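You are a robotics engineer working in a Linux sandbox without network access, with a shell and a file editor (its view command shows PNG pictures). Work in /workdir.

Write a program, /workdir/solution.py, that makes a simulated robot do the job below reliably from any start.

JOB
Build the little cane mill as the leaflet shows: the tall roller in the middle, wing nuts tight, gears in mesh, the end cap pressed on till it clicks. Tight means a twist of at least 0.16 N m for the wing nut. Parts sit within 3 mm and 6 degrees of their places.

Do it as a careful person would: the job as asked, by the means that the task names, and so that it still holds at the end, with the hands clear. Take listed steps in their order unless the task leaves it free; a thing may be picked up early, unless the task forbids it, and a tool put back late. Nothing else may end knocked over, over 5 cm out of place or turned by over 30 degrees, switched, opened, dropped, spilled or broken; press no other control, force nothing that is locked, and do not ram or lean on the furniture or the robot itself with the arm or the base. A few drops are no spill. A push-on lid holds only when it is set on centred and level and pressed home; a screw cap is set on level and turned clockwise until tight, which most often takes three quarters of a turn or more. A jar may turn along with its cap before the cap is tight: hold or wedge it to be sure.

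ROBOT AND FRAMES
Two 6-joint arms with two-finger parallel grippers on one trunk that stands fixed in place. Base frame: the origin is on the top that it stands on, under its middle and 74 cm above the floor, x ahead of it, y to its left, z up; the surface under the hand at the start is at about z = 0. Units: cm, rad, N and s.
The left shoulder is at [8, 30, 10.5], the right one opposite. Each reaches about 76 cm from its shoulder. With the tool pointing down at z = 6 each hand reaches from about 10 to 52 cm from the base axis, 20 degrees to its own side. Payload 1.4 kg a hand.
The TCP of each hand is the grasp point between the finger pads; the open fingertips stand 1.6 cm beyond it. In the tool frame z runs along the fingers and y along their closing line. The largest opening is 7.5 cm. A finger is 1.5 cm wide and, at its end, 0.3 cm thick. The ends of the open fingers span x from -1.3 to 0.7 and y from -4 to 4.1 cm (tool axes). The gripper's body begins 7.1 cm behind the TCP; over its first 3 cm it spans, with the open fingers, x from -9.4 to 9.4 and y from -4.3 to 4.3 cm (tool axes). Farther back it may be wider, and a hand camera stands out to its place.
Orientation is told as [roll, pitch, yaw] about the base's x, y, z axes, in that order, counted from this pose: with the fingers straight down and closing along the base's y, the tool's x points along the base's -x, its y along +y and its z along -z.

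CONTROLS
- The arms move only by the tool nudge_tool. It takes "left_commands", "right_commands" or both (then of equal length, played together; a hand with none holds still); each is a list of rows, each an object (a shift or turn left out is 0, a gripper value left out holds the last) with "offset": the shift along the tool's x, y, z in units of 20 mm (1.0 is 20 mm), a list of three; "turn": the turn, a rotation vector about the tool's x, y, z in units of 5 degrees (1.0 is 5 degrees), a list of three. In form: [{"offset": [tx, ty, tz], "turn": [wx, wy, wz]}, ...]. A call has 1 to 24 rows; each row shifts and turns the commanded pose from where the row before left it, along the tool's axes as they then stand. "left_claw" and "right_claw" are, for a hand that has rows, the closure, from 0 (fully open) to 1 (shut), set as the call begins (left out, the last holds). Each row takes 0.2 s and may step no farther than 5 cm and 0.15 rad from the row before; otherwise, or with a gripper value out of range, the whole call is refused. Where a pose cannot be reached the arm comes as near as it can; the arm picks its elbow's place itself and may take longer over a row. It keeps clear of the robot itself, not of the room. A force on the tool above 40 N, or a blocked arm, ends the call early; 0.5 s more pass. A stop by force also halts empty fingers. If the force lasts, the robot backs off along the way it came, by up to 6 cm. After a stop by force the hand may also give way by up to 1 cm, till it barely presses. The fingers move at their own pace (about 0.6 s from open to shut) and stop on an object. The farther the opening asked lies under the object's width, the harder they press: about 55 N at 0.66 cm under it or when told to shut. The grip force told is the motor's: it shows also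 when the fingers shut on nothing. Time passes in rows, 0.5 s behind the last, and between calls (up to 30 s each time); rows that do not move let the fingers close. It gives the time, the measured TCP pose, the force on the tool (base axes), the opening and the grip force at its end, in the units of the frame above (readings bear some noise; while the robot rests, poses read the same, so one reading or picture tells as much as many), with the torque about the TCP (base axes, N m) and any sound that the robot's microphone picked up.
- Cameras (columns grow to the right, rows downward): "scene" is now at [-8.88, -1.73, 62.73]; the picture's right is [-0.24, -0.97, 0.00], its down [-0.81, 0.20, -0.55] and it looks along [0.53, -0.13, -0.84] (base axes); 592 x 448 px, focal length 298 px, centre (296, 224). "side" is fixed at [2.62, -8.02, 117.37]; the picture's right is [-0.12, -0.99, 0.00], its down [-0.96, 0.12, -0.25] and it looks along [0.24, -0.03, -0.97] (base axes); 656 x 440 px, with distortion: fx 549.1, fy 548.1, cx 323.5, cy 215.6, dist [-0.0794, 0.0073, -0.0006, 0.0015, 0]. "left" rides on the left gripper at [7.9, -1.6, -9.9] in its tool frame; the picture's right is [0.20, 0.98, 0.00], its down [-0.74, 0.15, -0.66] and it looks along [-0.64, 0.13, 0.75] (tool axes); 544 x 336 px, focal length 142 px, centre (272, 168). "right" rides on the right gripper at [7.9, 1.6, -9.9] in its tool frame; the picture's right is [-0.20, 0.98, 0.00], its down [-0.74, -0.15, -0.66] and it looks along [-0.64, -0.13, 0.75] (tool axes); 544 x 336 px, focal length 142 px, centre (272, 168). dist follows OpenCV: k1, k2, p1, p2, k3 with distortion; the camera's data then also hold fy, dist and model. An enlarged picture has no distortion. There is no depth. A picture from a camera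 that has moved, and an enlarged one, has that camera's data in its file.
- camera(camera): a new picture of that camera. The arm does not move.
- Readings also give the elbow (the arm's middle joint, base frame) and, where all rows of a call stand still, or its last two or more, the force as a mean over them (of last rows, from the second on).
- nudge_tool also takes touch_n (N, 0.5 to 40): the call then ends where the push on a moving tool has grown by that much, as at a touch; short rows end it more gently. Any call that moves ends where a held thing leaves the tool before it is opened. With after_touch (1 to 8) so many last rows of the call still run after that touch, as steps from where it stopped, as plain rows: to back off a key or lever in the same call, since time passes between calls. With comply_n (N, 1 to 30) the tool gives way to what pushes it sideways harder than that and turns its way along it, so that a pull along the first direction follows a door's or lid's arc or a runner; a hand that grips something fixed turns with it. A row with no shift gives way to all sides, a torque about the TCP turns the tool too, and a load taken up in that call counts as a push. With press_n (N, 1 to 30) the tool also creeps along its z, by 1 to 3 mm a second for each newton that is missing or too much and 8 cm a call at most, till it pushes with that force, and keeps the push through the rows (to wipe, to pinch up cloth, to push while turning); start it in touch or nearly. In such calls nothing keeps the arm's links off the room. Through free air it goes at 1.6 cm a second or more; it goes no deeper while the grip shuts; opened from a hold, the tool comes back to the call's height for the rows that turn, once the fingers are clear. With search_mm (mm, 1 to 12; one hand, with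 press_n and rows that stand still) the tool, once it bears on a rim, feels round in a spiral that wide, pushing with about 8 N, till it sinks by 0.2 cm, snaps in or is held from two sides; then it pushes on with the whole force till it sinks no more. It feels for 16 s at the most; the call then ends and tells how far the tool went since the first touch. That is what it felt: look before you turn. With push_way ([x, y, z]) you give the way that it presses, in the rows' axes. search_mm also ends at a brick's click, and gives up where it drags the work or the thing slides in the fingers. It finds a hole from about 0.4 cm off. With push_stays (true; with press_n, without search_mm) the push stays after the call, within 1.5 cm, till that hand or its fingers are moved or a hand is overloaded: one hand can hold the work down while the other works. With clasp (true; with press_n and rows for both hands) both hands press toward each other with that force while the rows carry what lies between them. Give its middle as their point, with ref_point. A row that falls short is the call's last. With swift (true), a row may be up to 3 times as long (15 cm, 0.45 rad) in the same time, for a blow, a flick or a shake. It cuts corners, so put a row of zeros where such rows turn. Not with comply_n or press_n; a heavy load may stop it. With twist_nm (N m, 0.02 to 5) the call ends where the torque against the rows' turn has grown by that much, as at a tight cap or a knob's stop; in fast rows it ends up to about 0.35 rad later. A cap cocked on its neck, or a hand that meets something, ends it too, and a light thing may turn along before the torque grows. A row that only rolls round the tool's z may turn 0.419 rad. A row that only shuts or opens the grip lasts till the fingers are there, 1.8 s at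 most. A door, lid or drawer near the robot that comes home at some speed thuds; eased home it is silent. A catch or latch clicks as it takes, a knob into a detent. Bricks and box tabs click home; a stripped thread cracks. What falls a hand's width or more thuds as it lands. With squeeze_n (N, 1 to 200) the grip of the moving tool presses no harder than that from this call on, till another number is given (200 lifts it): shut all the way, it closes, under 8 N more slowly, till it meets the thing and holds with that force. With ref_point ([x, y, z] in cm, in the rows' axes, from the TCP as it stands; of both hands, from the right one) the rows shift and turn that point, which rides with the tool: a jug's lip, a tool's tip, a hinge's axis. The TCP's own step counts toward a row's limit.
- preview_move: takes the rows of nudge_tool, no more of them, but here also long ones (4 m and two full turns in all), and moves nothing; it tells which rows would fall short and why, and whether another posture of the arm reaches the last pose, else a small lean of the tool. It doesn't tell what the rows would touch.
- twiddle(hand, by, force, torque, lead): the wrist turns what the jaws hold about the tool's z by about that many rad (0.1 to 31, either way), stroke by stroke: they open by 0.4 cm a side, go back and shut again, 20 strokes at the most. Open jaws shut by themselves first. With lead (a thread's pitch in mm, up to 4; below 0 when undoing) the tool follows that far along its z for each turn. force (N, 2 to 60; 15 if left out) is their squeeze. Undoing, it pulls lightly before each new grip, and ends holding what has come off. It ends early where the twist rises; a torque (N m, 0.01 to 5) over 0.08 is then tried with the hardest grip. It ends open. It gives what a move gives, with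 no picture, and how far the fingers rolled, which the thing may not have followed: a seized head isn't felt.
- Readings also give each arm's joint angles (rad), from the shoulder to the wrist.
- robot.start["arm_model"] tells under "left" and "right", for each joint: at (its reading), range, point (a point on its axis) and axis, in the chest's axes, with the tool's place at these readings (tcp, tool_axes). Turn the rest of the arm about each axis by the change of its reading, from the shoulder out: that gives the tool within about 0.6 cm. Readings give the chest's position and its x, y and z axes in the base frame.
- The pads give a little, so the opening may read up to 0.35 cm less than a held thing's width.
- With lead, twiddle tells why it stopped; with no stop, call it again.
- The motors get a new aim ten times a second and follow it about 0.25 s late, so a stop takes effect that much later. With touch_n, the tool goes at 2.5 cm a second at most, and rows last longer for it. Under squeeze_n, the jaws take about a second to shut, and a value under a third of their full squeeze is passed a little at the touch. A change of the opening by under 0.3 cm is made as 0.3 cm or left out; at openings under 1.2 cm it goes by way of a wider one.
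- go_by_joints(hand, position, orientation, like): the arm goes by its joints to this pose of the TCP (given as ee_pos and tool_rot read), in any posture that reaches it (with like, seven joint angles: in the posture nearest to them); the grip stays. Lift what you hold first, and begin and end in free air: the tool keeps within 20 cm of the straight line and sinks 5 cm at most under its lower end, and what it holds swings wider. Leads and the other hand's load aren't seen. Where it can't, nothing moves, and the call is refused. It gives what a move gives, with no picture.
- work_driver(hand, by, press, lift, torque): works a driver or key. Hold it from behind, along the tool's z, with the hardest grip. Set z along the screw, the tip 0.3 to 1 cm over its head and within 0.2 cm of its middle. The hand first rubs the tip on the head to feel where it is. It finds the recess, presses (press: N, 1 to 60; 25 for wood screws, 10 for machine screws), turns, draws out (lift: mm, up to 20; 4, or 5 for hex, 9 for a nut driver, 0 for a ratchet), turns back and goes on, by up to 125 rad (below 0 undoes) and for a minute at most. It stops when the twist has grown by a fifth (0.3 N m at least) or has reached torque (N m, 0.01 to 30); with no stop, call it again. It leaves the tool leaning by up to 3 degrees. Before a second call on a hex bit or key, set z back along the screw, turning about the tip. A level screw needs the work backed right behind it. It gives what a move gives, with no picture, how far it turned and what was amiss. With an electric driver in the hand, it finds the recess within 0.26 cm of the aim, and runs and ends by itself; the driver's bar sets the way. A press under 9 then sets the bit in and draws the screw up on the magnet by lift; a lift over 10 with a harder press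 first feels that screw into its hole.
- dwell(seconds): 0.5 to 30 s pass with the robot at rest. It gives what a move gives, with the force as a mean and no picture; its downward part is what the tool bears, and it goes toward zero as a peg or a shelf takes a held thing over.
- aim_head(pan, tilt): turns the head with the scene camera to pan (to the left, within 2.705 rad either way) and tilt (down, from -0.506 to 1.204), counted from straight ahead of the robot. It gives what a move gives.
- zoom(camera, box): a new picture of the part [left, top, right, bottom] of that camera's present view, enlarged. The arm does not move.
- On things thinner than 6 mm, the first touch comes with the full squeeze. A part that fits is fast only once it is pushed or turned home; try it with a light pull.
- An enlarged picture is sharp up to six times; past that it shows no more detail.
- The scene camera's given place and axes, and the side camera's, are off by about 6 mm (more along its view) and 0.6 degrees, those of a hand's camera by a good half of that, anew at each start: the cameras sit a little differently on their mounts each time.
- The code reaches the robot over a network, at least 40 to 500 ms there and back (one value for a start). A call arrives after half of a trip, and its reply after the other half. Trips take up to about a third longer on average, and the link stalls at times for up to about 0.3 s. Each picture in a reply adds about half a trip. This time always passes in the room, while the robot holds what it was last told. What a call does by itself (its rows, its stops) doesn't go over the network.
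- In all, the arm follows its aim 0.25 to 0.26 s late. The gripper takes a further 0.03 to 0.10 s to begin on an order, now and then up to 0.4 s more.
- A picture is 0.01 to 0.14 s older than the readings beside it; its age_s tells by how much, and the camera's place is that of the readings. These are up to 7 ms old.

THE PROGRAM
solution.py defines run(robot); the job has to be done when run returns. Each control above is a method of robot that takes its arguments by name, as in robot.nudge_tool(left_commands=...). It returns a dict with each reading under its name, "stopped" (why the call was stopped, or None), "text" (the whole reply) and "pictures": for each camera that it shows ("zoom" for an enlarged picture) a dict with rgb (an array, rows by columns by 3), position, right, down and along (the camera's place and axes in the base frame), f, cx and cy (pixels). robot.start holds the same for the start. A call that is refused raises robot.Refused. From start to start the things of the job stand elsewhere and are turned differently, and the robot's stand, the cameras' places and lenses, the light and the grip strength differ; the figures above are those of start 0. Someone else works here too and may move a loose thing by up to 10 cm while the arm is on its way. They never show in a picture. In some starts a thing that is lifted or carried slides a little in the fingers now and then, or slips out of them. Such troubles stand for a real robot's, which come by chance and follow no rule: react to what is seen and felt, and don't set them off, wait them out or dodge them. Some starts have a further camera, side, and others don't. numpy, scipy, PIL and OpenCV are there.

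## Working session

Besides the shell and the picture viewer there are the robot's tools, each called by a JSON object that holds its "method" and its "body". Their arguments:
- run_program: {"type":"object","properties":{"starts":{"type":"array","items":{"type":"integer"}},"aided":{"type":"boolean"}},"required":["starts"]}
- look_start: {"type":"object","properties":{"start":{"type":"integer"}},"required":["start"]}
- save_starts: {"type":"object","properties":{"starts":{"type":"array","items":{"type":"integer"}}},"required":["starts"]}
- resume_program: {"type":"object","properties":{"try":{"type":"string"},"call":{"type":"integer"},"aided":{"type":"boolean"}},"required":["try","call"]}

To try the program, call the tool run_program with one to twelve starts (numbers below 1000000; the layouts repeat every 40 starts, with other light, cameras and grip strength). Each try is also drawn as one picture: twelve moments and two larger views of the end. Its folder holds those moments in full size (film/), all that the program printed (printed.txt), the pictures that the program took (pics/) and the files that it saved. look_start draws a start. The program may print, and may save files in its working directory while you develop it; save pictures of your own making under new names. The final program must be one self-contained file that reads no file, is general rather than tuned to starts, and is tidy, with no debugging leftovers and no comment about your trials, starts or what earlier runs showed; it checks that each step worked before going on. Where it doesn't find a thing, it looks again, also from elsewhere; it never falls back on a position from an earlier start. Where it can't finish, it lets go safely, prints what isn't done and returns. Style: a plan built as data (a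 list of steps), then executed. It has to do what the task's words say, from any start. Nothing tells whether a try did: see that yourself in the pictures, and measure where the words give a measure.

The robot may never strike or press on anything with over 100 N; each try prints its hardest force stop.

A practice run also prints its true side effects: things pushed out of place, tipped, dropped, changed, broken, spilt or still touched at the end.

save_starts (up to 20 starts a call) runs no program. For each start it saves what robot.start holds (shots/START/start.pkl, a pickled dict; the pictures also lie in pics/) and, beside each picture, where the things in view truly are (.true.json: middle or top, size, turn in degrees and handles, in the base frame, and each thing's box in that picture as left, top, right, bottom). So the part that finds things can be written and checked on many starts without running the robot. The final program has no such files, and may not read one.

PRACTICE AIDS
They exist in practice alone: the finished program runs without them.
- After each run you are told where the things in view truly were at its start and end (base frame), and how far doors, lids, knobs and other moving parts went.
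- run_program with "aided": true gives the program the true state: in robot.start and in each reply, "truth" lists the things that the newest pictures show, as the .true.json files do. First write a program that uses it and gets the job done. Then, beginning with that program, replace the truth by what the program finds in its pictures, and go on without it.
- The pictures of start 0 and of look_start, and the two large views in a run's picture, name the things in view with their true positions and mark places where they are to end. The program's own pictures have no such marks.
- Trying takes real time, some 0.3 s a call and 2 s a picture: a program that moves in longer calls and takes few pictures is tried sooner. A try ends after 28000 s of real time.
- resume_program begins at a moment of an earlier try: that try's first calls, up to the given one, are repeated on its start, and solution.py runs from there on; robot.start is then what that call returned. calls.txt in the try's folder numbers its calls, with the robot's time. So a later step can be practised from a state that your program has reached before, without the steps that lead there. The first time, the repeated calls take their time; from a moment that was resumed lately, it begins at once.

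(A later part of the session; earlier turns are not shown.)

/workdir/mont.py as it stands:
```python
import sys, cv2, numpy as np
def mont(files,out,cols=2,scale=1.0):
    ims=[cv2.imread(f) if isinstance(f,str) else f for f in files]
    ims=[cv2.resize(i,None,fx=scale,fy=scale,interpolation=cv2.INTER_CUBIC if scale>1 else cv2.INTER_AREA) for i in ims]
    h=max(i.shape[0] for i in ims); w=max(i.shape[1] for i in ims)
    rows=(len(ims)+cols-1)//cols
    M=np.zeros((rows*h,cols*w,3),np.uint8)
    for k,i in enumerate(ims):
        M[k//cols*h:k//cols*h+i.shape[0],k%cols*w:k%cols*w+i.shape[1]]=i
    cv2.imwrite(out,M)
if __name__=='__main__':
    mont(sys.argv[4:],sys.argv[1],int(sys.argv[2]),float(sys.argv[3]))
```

View /workdir/tmp/a.png

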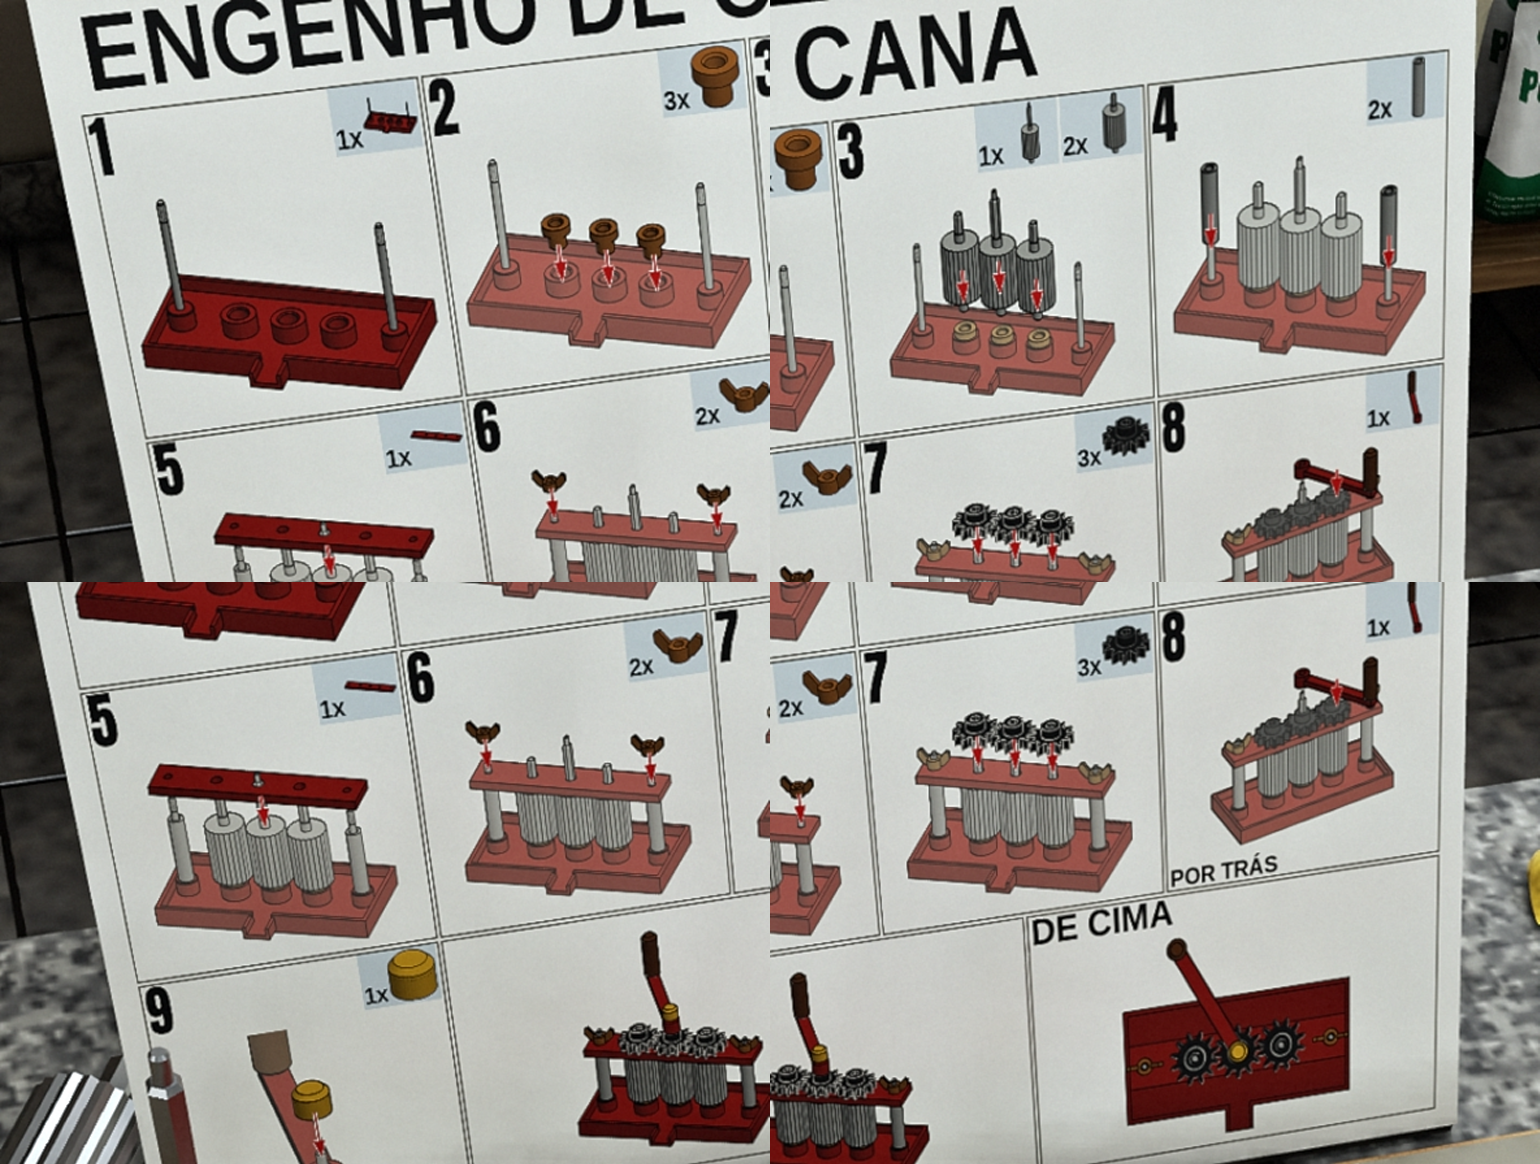

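View /workdir/tmp/b.png

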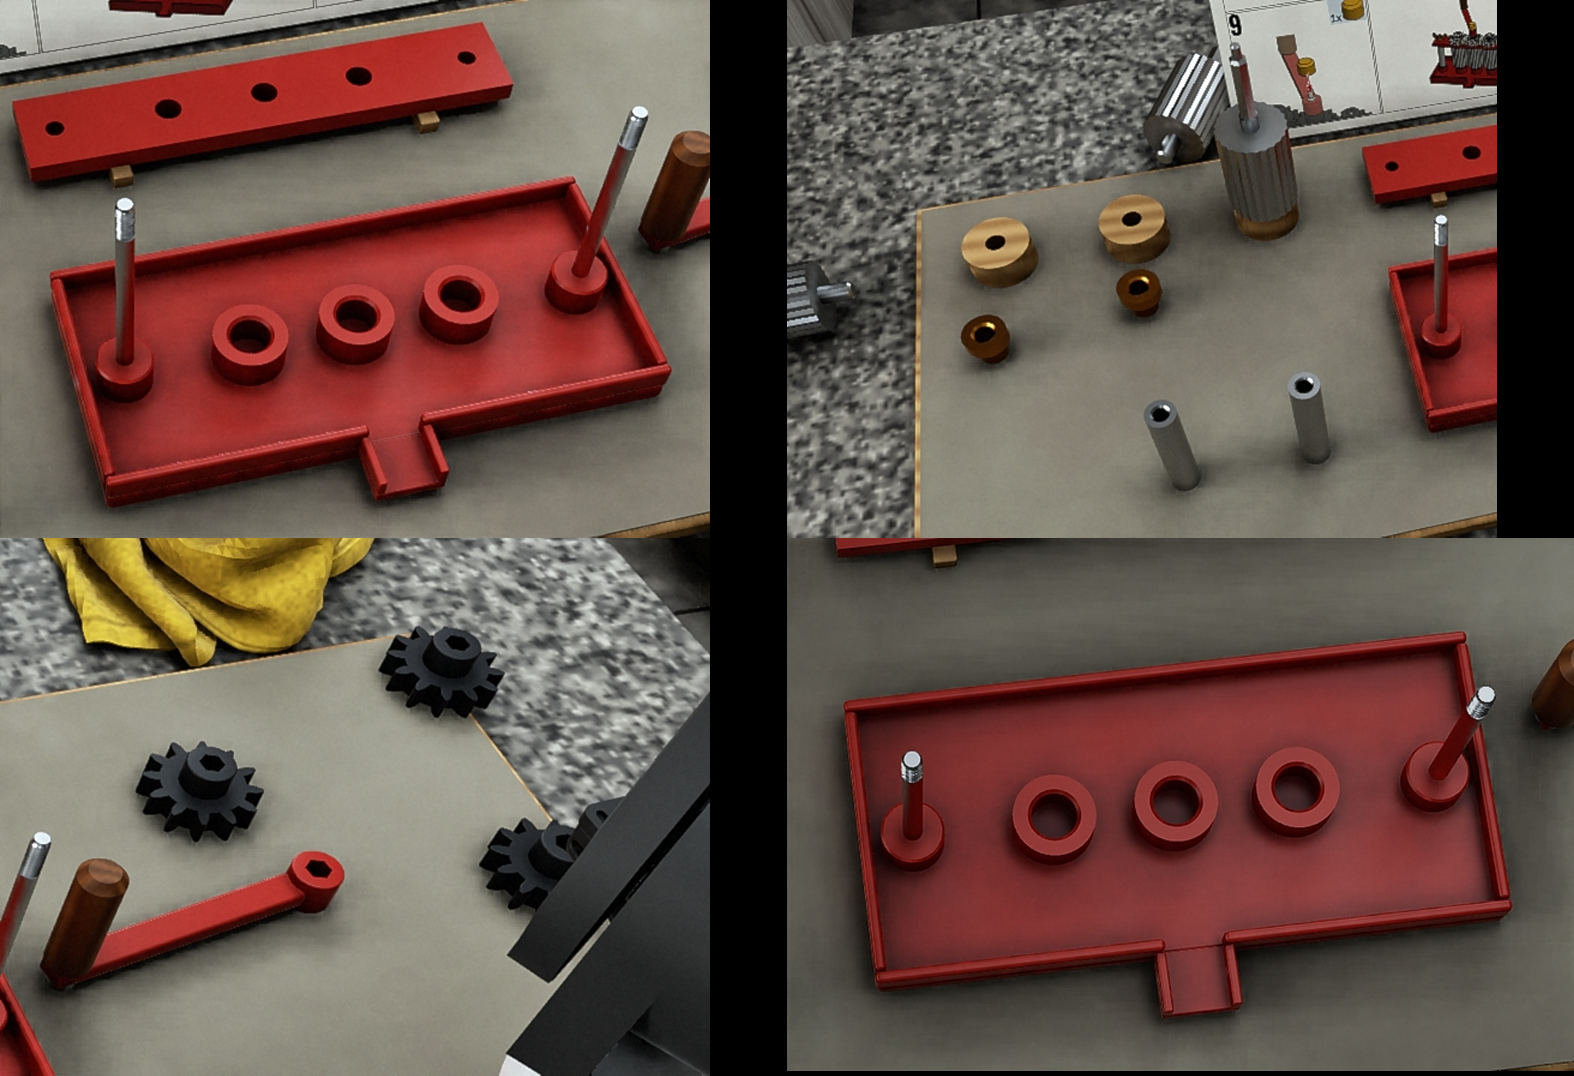

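View /workdir/tmp/c.png

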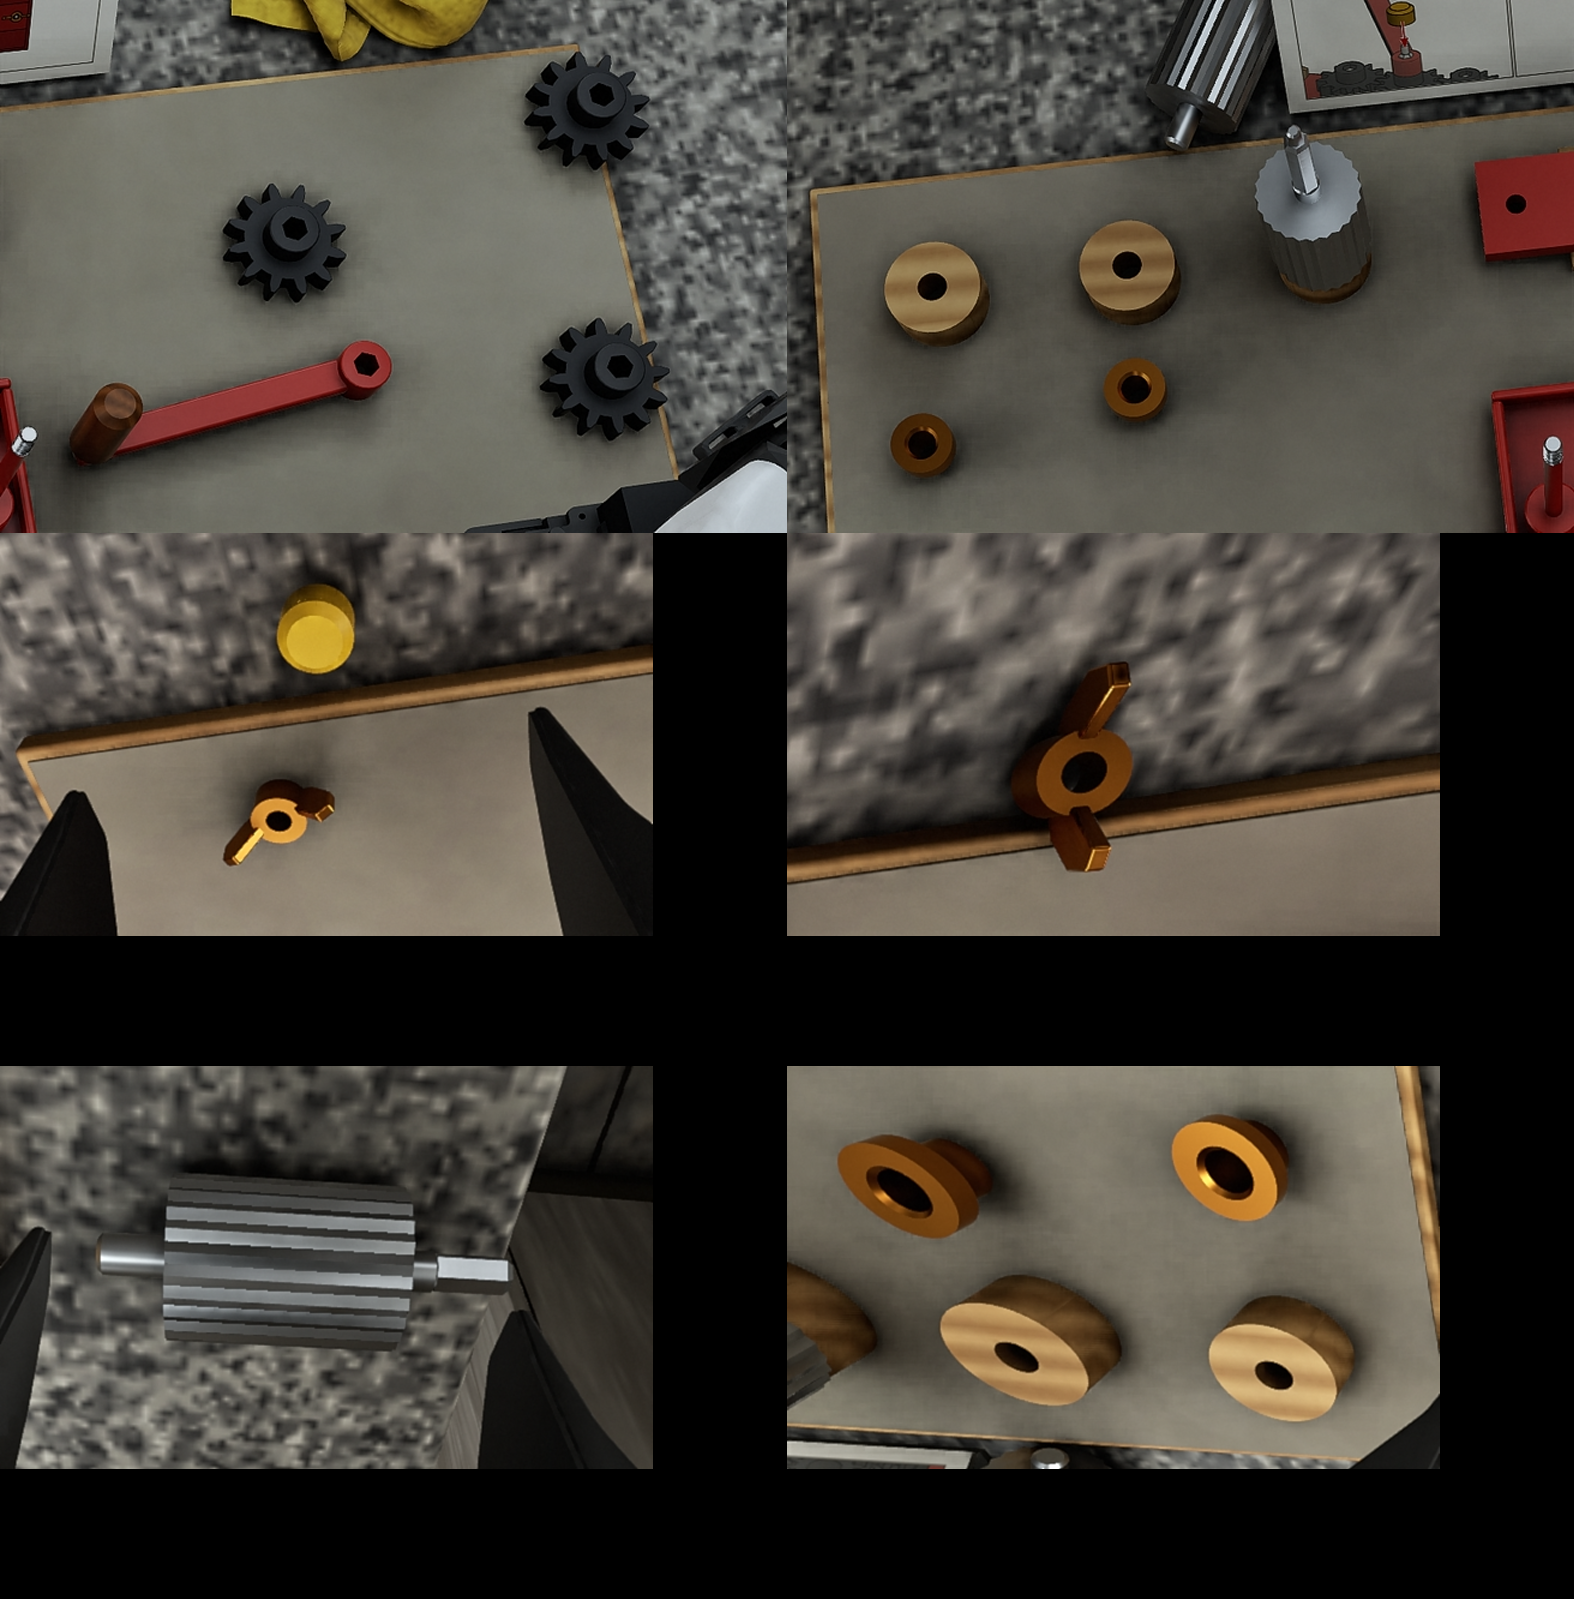

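```bash
cd /workdir; cat > truth.py <<'E'
import json,glob,pickle
def truth(s):
    out=[]
    for f in sorted(glob.glob(f'shots/{s}/pics/*.true.json')):
        for t in json.load(open(f))['things']:
            if not any(o['name']==t['name'] and o['centre']==t['centre'] for o in out): out.append(t)
    return sorted(out,key=lambda t:t['name'])
def start(s): return pickle.load(open(f'shots/{s}/start.pkl','rb'))
E
python3 -c "
from truth import *
import collections
D=collections.defaultdict(list)
for s in range(40):
    T=truth(s); st=start(s)
    print(s,len(T),list(st['pictures']),st['left_ee_pos'],st['right_ee_pos'],st['chest position'],st['head pan, tilt'],st['pictures']['scene']['f'],st['pictures']['right']['f'],st['pictures']['right']['rgb'].shape)
    for t in T: D[t['name']].append((s,t))
for n in ['king roller','bridge plate','side roller']:
    print(n)
    for s,t in D[n]: print('  ',s,t['centre'],t['size'],t['yaw'],t['tilt'])
"; python3 mont.py tmp/a.png 3 0.9 $(for s in 0 1 2 3 4 5 6 7 8 9 10 11; do echo shots/$s/pics/000_scene.png; done)
```

```text
0 16 ['scene', 'right', 'left', 'side'] [39.81, 29.82, 13.18] [16.22, -53.83, 13.15] [-0.01, 0.01, 10.51] [-0.237, 0.993] 297.6 142.1 (336, 544, 3)
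1 16 ['scene', 'right', 'left', 'side'] [39.9, 29.77, 13.1] [23.95, -49.27, 13.03] [-0.0, 0.01, 10.5] [-0.192, 1.012] 301.8 142.1 (336, 544, 3)
2 16 ['scene', 'right', 'left', 'side'] [39.73, 29.78, 13.21] [39.89, -29.81, 13.07] [-0.0, 0.0, 10.49] [-0.18, 1.056] 247.7 142.1 (336, 544, 3)
3 16 ['scene', 'right', 'left', 'side'] [39.79, 29.75, 13.15] [39.82, -29.83, 13.08] [-0.01, 0.01, 10.49] [-0.173, 1.0] 276.7 142.1 (336, 544, 3)
4 16 ['scene', 'right', 'left', 'side'] [39.74, 29.77, 13.27] [39.75, -29.79, 13.13] [0.01, -0.02, 10.49] [0.054, 0.958] 299.9 142.1 (336, 544, 3)
5 16 ['scene', 'right', 'left', 'side'] [39.8, 29.8, 13.1] [39.78, -29.77, 13.06] [-0.01, -0.01, 10.51] [-0.265, 0.974] 234.5 142.1 (336, 544, 3)
6 16 ['scene', 'right', 'left', 'side'] [39.86, 29.75, 12.61] [39.87, -29.84, 13.09] [0.01, -0.0, 10.5] [-0.367, 0.915] 291.4 142.1 (336, 544, 3)
7 16 ['scene', 'right', 'left', 'side'] [39.73, 29.79, 13.21] [39.9, -29.82, 13.06] [-0.03, -0.0, 10.51] [-0.059, 0.956] 279.7 142.1 (336, 544, 3)
8 16 ['scene', 'right', 'left', 'side'] [39.95, 29.8, 11.54] [24.44, -49.09, 13.05] [-0.01, -0.01, 10.48] [-0.15, 0.862] 239.8 142.1 (336, 544, 3)
9 16 ['scene', 'right', 'left', 'side'] [39.87, 29.76, 13.22] [39.69, -29.77, 13.16] [-0.01, 0.02, 10.5] [-0.068, 0.97] 236.5 142.1 (336, 544, 3)
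10 16 ['scene', 'right', 'left', 'side'] [39.81, 29.79, 13.15] [39.68, -29.78, 13.1] [-0.01, -0.01, 10.51] [-0.176, 0.881] 220.6 142.1 (336, 544, 3)
11 16 ['scene', 'right', 'left', 'side'] [39.92, 29.74, 12.03] [39.84, -29.81, 13.07] [-0.01, 0.01, 10.49] [-0.143, 0.859] 241.3 142.1 (336, 544, 3)
12 16 ['scene', 'right', 'left', 'side'] [39.7, 29.79, 13.24] [39.72, -29.8, 13.12] [0.02, -0.01, 10.5] [-0.028, 0.96] 265.1 142.1 (336, 544, 3)
13 16 ['scene', 'right', 'left', 'side'] [40.0, 29.79, 11.64] [39.88, -29.83, 13.09] [-0.01, -0.01, 10.49] [-0.246, 0.881] 223.2 142.1 (336, 544, 3)
14 16 ['scene', 'right', 'left', 'side'] [39.92, 29.82, 12.04] [39.87, -29.8, 13.08] [0.01, -0.01, 10.48] [-0.288, 0.93] 254.9 142.1 (336, 544, 3)
15 16 ['scene', 'right', 'left', 'side'] [39.68, 29.83, 13.16] [39.8, -29.75, 13.1] [0.0, -0.02, 10.5] [-0.278, 0.997] 236.4 142.1 (336, 544, 3)
16 16 ['scene', 'right', 'left', 'side'] [39.92, 29.77, 12.01] [39.75, -29.8, 13.09] [-0.03, 0.01, 10.5] [-0.159, 0.984] 235.6 142.1 (336, 544, 3)
17 16 ['scene', 'right', 'left', 'side'] [39.9, 29.76, 12.29] [39.84, -29.83, 13.07] [0.01, -0.0, 10.47] [-0.14, 1.061] 235.4 142.1 (336, 544, 3)
18 16 ['scene', 'right', 'left', 'side'] [39.95, 29.77, 11.76] [39.88, -29.81, 13.08] [-0.01, 0.0, 10.5] [0.012, 0.857] 225.1 142.1 (336, 544, 3)
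19 16 ['scene', 'right', 'left', 'side'] [39.85, 29.75, 13.1] [39.82, -29.82, 13.08] [-0.0, -0.01, 10.51] [-0.335, 0.927] 294.2 142.1 (336, 544, 3)
20 16 ['scene', 'right', 'left', 'side'] [39.92, 29.78, 11.86] [39.94, -29.84, 13.04] [0.0, -0.0, 10.51] [-0.202, 0.93] 292.6 142.1 (336, 544, 3)
21 16 ['scene', 'right', 'left', 'side'] [39.86, 29.84, 12.14] [39.98, -29.79, 13.02] [0.0, 0.01, 10.5] [-0.272, 0.822] 244.1 142.1 (336, 544, 3)
22 16 ['scene', 'right', 'left', 'side'] [39.84, 29.8, 13.13] [39.77, -29.81, 13.07] [-0.02, -0.0, 10.5] [-0.387, 0.972] 262.0 142.1 (336, 544, 3)
23 16 ['scene', 'right', 'left', 'side'] [38.87, 21.91, 13.06] [39.96, -29.82, 13.02] [-0.02, 0.01, 10.51] [-0.187, 0.967] 255.2 142.1 (336, 544, 3)
24 16 ['scene', 'right', 'left', 'side'] [39.9, 29.79, 12.11] [24.98, -48.52, 13.09] [0.02, 0.0, 10.51] [-0.124, 0.833] 272.6 142.1 (336, 544, 3)
25 16 ['scene', 'right', 'left', 'side'] [39.87, 29.79, 12.14] [39.96, -29.8, 13.06] [-0.0, 0.02, 10.5] [-0.396, 0.831] 277.8 142.1 (336, 544, 3)
26 16 ['scene', 'right', 'left', 'side'] [39.82, 29.8, 13.13] [39.82, -29.82, 13.08] [-0.01, 0.0, 10.5] [-0.096, 0.913] 253.9 142.1 (336, 544, 3)
27 16 ['scene', 'right', 'left', 'side'] [39.92, 29.79, 12.14] [25.02, -48.62, 13.11] [0.0, -0.01, 10.51] [-0.232, 0.829] 248.0 142.1 (336, 544, 3)
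28 16 ['scene', 'right', 'left', 'side'] [39.79, 29.79, 13.16] [39.73, -29.77, 13.09] [-0.01, 0.01, 10.49] [-0.206, 1.061] 287.7 142.1 (336, 544, 3)
29 16 ['scene', 'right', 'left', 'side'] [39.65, 29.8, 13.29] [39.7, -29.8, 13.12] [0.02, 0.0, 10.5] [-0.098, 0.782] 234.2 142.1 (336, 544, 3)
30 16 ['scene', 'right', 'left', 'side'] [39.79, 29.78, 13.15] [22.8, -50.41, 13.06] [0.01, -0.01, 10.51] [-0.188, 0.826] 289.0 142.1 (336, 544, 3)
31 16 ['scene', 'right', 'left', 'side'] [39.88, 29.81, 12.67] [39.85, -29.8, 13.09] [-0.01, -0.01, 10.5] [0.068, 1.056] 226.6 142.1 (336, 544, 3)
32 16 ['scene', 'right', 'left', 'side'] [39.8, 29.78, 13.45] [25.66, -47.98, 13.13] [-0.0, -0.01, 10.51] [-0.098, 0.944] 262.9 142.1 (336, 544, 3)
33 16 ['scene', 'right', 'left', 'side'] [39.79, 29.81, 13.41] [22.93, -50.18, 13.15] [-0.01, -0.01, 10.5] [-0.218, 0.93] 298.2 142.1 (336, 544, 3)
34 16 ['scene', 'right', 'left', 'side'] [39.7, 29.78, 13.11] [39.93, -29.78, 13.04] [0.0, -0.0, 10.49] [-0.147, 1.126] 253.8 142.1 (336, 544, 3)
35 16 ['scene', 'right', 'left', 'side'] [39.81, 29.77, 13.12] [39.86, -29.77, 13.07] [-0.02, 0.02, 10.5] [-0.103, 0.998] 282.1 142.1 (336, 544, 3)
36 16 ['scene', 'right', 'left', 'side'] [39.9, 29.76, 11.99] [39.84, -29.77, 13.09] [-0.0, -0.02, 10.49] [-0.421, 0.942] 259.0 142.1 (336, 544, 3)
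37 16 ['scene', 'right', 'left', 'side'] [39.69, 29.76, 13.78] [39.76, -29.83, 12.99] [-0.01, 0.0, 10.51] [-0.208, 0.99] 261.2 142.1 (336, 544, 3)
38 16 ['scene', 'right', 'left', 'side'] [39.84, 29.8, 13.11] [39.88, -29.8, 13.06] [-0.02, -0.0, 10.51] [-0.328, 0.927] 242.5 142.1 (336, 544, 3)
39 16 ['scene', 'right', 'left', 'side'] [39.68, 29.79, 13.24] [39.82, -29.84, 13.1] [0.0, -0.0, 10.49] [-0.367, 0.915] 223.3 142.1 (336, 544, 3)
king roller
   0 [46.5, -2.0, 8.9] [4.7, 4.7, 15.1] -90.0 0
   1 [46.5, 8.0, 8.9] [4.7, 4.7, 15.1] -90.0 0
   2 [46.5, 13.0, 8.9] [4.7, 4.7, 15.1] -90.0 0
   3 [46.5, 8.0, 8.9] [4.7, 4.7, 15.1] -90.0 0
   4 [63.5, 23.4, 2.3] [4.7, 4.7, 15.1] 91.0 90
   5 [46.5, 8.0, 8.9] [4.7, 4.7, 15.1] -90.0 0
   6 [52.5, -12.3, 3.5] [4.7, 4.7, 15.1] 3.0 90
   7 [46.5, 18.0, 8.9] [4.7, 4.7, 15.1] -90.0 0
   8 [46.5, 8.0, 8.9] [4.7, 4.7, 15.1] -90.0 0
   9 [46.5, 8.0, 8.9] [4.7, 4.7, 15.1] -90.0 0
   10 [46.5, 8.0, 8.9] [4.7, 4.7, 15.1] -90.0 0
   11 [56.2, -0.9, 2.3] [4.7, 4.7, 15.1] 175.0 90
   12 [46.5, 18.0, 8.9] [4.7, 4.7, 15.1] -90.0 0
   13 [46.5, -2.0, 8.9] [4.7, 4.7, 15.1] -90.0 0
   14 [46.5, 8.0, 8.9] [4.7, 4.7, 15.1] -90.0 0
   15 [46.5, 8.0, 8.9] [4.7, 4.7, 15.1] -90.0 0
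   16 [63.2, 34.1, 2.3] [4.7, 4.7, 15.1] 90.0 90
   17 [46.5, 8.0, 8.9] [4.7, 4.7, 15.1] -90.0 0
   18 [57.7, 23.8, 2.5] [4.7, 4.7, 15.1] 112.0 102
   19 [52.2, 19.0, 8.8] [4.7, 4.7, 15.1] -51.0 0
   20 [46.5, 8.0, 8.9] [4.7, 4.7, 15.1] -90.0 0
   21 [51.9, 14.3, 8.8] [4.7, 4.7, 15.1] 27.0 0
   22 [46.5, -2.0, 8.9] [4.7, 4.7, 15.1] -90.0 0
   23 [46.5, 8.0, 8.9] [4.7, 4.7, 15.1] -90.0 0
   24 [46.5, 8.0, 8.9] [4.7, 4.7, 15.1] -90.0 0
   25 [56.1, -11.3, 2.3] [4.7, 4.7, 15.1] -5.0 90
   26 [46.5, 18.0, 8.9] [4.7, 4.7, 15.1] -90.0 0
   27 [63.6, 19.0, 2.3] [4.7, 4.7, 15.1] 90.0 90
   28 [46.5, 8.0, 8.9] [4.7, 4.7, 15.1] -90.0 0
   29 [41.1, 0.1, 3.5] [4.7, 4.7, 15.1] 1.0 90
   30 [52.8, 13.5, 8.8] [4.7, 4.7, 15.1] -99.0 0
   31 [46.5, 18.0, 8.9] [4.7, 4.7, 15.1] -90.0 0
   32 [46.5, 8.0, 8.9] [4.7, 4.7, 15.1] -90.0 0
   33 [58.1, 13.6, 2.5] [4.7, 4.7, 15.1] 124.0 101
   34 [41.5, 13.0, 8.9] [4.7, 4.7, 15.1] -90.0 0
   35 [45.8, 10.4, 8.8] [4.7, 4.7, 15.1] 0.0 0
   36 [59.9, 3.7, 2.3] [4.7, 4.7, 15.1] -50.0 90
   37 [46.5, 8.0, 8.9] [4.7, 4.7, 15.1] -90.0 0
   38 [58.5, 1.3, 2.5] [4.7, 4.7, 15.1] -103.0 101
   39 [46.5, -2.0, 8.9] [4.7, 4.7, 15.1] -90.0 0
bridge plate
   0 [47.5, -22.0, 2.5] [25.0, 4.6, 1.0] -90.0 0
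   1 [47.5, -12.0, 2.5] [25.0, 4.6, 1.0] -90.0 0
   2 [47.5, -7.0, 2.5] [25.0, 4.6, 1.0] -90.0 0
   3 [47.5, -12.0, 2.5] [25.0, 4.6, 1.0] -90.0 0
   4 [47.5, -2.0, 2.5] [25.0, 4.6, 1.0] -90.0 0
   5 [47.5, -12.0, 2.5] [25.0, 4.6, 1.0] -90.0 0
   6 [47.5, -22.0, 2.5] [25.0, 4.6, 1.0] -90.0 0
   7 [47.5, -2.0, 2.5] [25.0, 4.6, 1.0] -90.0 0
   8 [47.5, -12.0, 2.5] [25.0, 4.6, 1.0] -90.0 0
   9 [47.5, -12.0, 2.5] [25.0, 4.6, 1.0] -90.0 0
   10 [47.5, -12.0, 2.5] [25.0, 4.6, 1.0] -90.0 0
   11 [47.5, -12.0, 2.5] [25.0, 4.6, 1.0] -90.0 0
   12 [47.5, -2.0, 2.5] [25.0, 4.6, 1.0] -90.0 0
   13 [47.5, -22.0, 2.5] [25.0, 4.6, 1.0] -90.0 0
   14 [47.5, -12.0, 2.5] [25.0, 4.6, 1.0] -90.0 0
   15 [47.5, -12.0, 2.5] [25.0, 4.6, 1.0] -90.0 0
   16 [47.5, -2.0, 2.5] [25.0, 4.6, 1.0] -90.0 0
   17 [47.5, -12.0, 2.5] [25.0, 4.6, 1.0] -90.0 0
   18 [47.5, -2.0, 2.5] [25.0, 4.6, 1.0] -90.0 0
   19 [47.5, -22.0, 2.5] [25.0, 4.6, 1.0] -90.0 0
   20 [47.5, -12.0, 2.5] [25.0, 4.6, 1.0] -90.0 0
   21 [47.5, -22.0, 2.5] [25.0, 4.6, 1.0] -90.0 0
   22 [47.5, -22.0, 2.5] [25.0, 4.6, 1.0] -90.0 0
   23 [47.5, -12.0, 2.5] [25.0, 4.6, 1.0] -90.0 0
   24 [47.5, -12.0, 2.5] [25.0, 4.6, 1.0] -90.0 0
   25 [47.5, -22.0, 2.5] [25.0, 4.6, 1.0] -90.0 0
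   26 [47.5, -2.0, 2.5] [25.0, 4.6, 1.0] -90.0 0
   27 [47.5, -12.0, 2.5] [25.0, 4.6, 1.0] -90.0 0
   28 [47.5, -12.0, 2.5] [25.0, 4.6, 1.0] -90.0 0
   29 [47.5, -12.0, 2.5] [25.0, 4.6, 1.0] -90.0 0
   30 [47.5, -12.0, 2.5] [25.0, 4.6, 1.0] -90.0 0
   31 [47.5, -2.0, 2.5] [25.0, 4.6, 1.0] -90.0 0
   32 [47.5, -12.0, 2.5] [25.0, 4.6, 1.0] -90.0 0
   33 [47.5, -12.0, 2.5] [25.0, 4.6, 1.0] -90.0 0
   34 [42.5, -7.0, 2.5] [25.0, 4.6, 1.0] -90.0 0
   35 [42.5, -7.0, 2.5] [25.0, 4.6, 1.0] -90.0 0
   36 [47.5, -22.0, 2.5] [25.0, 4.6, 1.0] -90.0 0
   37 [47.5, -12.0, 2.5] [25.0, 4.6, 1.0] -90.0 0
   38 [47.5, -22.0, 2.5] [25.0, 4.6, 1.0] -90.0 0
   39 [47.5, -22.0, 2.5] [25.0, 4.6, 1.0] -90.0 0
side roller
   0 [45.4, 31.4, 2.3] [4.7, 4.7, 11.8] -179.0 90
   0 [57.8, 1.7, 2.3] [4.7, 4.7, 11.8] 63.0 90
   1 [43.6, 30.5, 7.1] [4.7, 4.7, 11.8] 86.0 0
   1 [56.7, 21.8, 2.8] [4.7, 4.7, 11.8] -68.0 101
   2 [59.5, 30.0, 2.3] [4.7, 4.7, 11.8] 113.0 90
   2 [46.5, 22.0, 7.2] [4.7, 4.7, 11.8] -90.0 0
   3 [44.0, 30.7, 7.1] [4.7, 4.7, 11.8] -166.0 0
   3 [53.9, 15.7, 5.9] [4.7, 4.7, 11.8] 54.0 0
   4 [32.5, 51.4, 2.3] [4.7, 4.7, 11.8] -179.0 90
   4 [46.5, 27.0, 7.2] [4.7, 4.7, 11.8] -90.0 0
   5 [51.7, 27.0, 7.1] [4.7, 4.7, 11.8] -35.0 0
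   5 [57.2, 15.2, 2.8] [4.7, 4.7, 11.8] 56.0 100
   6 [41.7, 20.8, 7.1] [4.7, 4.7, 11.8] -95.0 0
   6 [52.0, 9.3, 7.1] [4.7, 4.7, 11.8] 112.0 0
   7 [51.9, 39.2, 7.1] [4.7, 4.7, 11.8] 34.0 0
   7 [62.5, 22.8, 2.3] [4.7, 4.7, 11.8] -92.0 90
   8 [52.7, 23.1, 7.1] [4.7, 4.7, 11.8] -117.0 0
   8 [47.6, 14.2, 7.1] [4.7, 4.7, 11.8] -79.0 4
   9 [48.4, 31.6, 7.1] [4.7, 4.7, 11.8] 162.0 0
   9 [52.3, 18.6, 7.1] [4.7, 4.7, 11.8] -52.0 0
   10 [44.7, 31.3, 7.1] [4.7, 4.7, 11.8] -119.0 0
   10 [57.0, 21.0, 2.8] [4.7, 4.7, 11.8] 95.0 101
   11 [51.1, 24.9, 7.1] [4.7, 4.7, 11.8] 158.0 0
   11 [52.4, 18.1, 7.1] [4.7, 4.7, 11.8] -175.0 0
   12 [52.6, 51.5, 2.3] [4.7, 4.7, 11.8] 0.0 90
   12 [51.3, 29.0, 7.1] [4.7, 4.7, 11.8] 48.0 0
   13 [45.4, 21.6, 7.1] [4.7, 4.7, 11.8] 119.0 0
   13 [51.7, 16.3, 3.5] [4.7, 4.7, 11.8] -27.0 90
   14 [57.0, 23.8, 2.8] [4.7, 4.7, 11.8] -107.0 101
   14 [50.9, 16.1, 7.1] [4.7, 4.7, 11.8] 129.0 0
   15 [36.8, 26.6, 7.1] [4.7, 4.7, 11.8] -157.0 0
   15 [46.5, 17.0, 7.2] [4.7, 4.7, 11.8] -90.0 0
   16 [35.0, 35.7, 3.5] [4.7, 4.7, 11.8] 92.0 90
   16 [53.7, 25.4, 5.9] [4.7, 4.7, 11.8] -19.0 0
   17 [42.3, 39.7, 2.3] [4.7, 4.7, 11.8] 157.0 90
   17 [52.4, 8.7, 3.5] [4.7, 4.7, 11.8] 32.0 90
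   18 [53.7, 28.5, 5.9] [4.7, 4.7, 11.8] -61.0 0
   18 [46.5, 27.0, 7.2] [4.7, 4.7, 11.8] -90.0 0
   19 [33.8, 22.8, 5.9] [4.7, 4.7, 11.8] -130.0 0
   19 [56.8, 10.8, 2.8] [4.7, 4.7, 11.8] -58.0 101
   20 [49.1, 31.4, 7.1] [4.7, 4.7, 11.8] -27.0 0
   20 [46.5, 17.0, 7.2] [4.7, 4.7, 11.8] -90.0 0
   21 [42.4, 20.8, 7.1] [4.7, 4.7, 11.8] -106.0 0
   21 [62.3, 5.5, 2.3] [4.7, 4.7, 11.8] -91.0 90
   22 [51.5, 15.9, 7.1] [4.7, 4.7, 11.8] -70.0 0
   22 [62.0, 8.8, 2.3] [4.7, 4.7, 11.8] -89.0 90
   23 [41.5, 25.4, 7.1] [4.7, 4.7, 11.8] -14.0 0
   23 [46.5, 17.0, 7.2] [4.7, 4.7, 11.8] -90.0 0
   24 [38.0, 18.6, 3.5] [4.7, 4.7, 11.8] -18.0 90
   24 [61.7, 14.5, 2.3] [4.7, 4.7, 11.8] -88.0 90
   25 [38.5, 18.7, 7.1] [4.7, 4.7, 11.8] 108.0 0
   25 [46.5, 7.0, 7.2] [4.7, 4.7, 11.8] -90.0 0
   26 [49.3, 41.1, 7.1] [4.7, 4.7, 11.8] -173.0 0
   26 [52.8, 33.8, 7.1] [4.7, 4.7, 11.8] 166.0 0
   27 [35.8, 24.9, 3.5] [4.7, 4.7, 11.8] -82.0 90
   27 [56.7, 11.9, 2.8] [4.7, 4.7, 11.8] -56.0 101
   28 [43.0, 32.8, 5.9] [4.7, 4.7, 11.8] -76.0 0
   28 [50.9, 14.8, 7.1] [4.7, 4.7, 11.8] -26.0 0
   29 [42.6, 36.8, 2.3] [4.7, 4.7, 11.8] -159.0 90
   29 [57.7, 20.8, 2.3] [4.7, 4.7, 11.8] 115.0 90
   30 [53.8, 28.3, 5.9] [4.7, 4.7, 11.8] -36.0 0
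   30 [46.5, 17.0, 7.2] [4.7, 4.7, 11.8] -90.0 0
   31 [42.6, 46.6, 2.3] [4.7, 4.7, 11.8] 24.0 90
   31 [52.6, 26.5, 7.1] [4.7, 4.7, 11.8] 174.0 0
   32 [51.3, 41.4, 2.3] [4.7, 4.7, 11.8] 0.0 90
   32 [40.8, 29.3, 7.1] [4.7, 4.7, 11.8] 43.0 0
   33 [52.2, 28.1, 7.1] [4.7, 4.7, 11.8] -37.0 0
   33 [46.5, 17.0, 7.2] [4.7, 4.7, 11.8] -90.0 0
   34 [41.9, 35.5, 7.1] [4.7, 4.7, 11.8] 97.0 0
   34 [47.4, 22.7, 7.1] [4.7, 4.7, 11.8] -147.0 0
   35 [48.7, 30.8, 5.9] [4.7, 4.7, 11.8] -155.0 0
   35 [46.9, 21.4, 7.1] [4.7, 4.7, 11.8] -59.0 0
   36 [61.6, 21.8, 2.3] [4.7, 4.7, 11.8] 90.0 90
   36 [58.4, 13.3, 2.3] [4.7, 4.7, 11.8] 128.0 90
   37 [50.8, 31.4, 7.1] [4.7, 4.7, 11.8] -21.0 0
   37 [46.5, 17.0, 7.2] [4.7, 4.7, 11.8] -90.0 0
   38 [62.4, 20.2, 2.3] [4.7, 4.7, 11.8] 92.0 90
   38 [53.7, 5.1, 5.9] [4.7, 4.7, 11.8] -92.0 0
   39 [45.9, 22.9, 5.9] [4.7, 4.7, 11.8] -147.0 0
   39 [59.2, 9.0, 2.3] [4.7, 4.7, 11.8] -111.0 90
```

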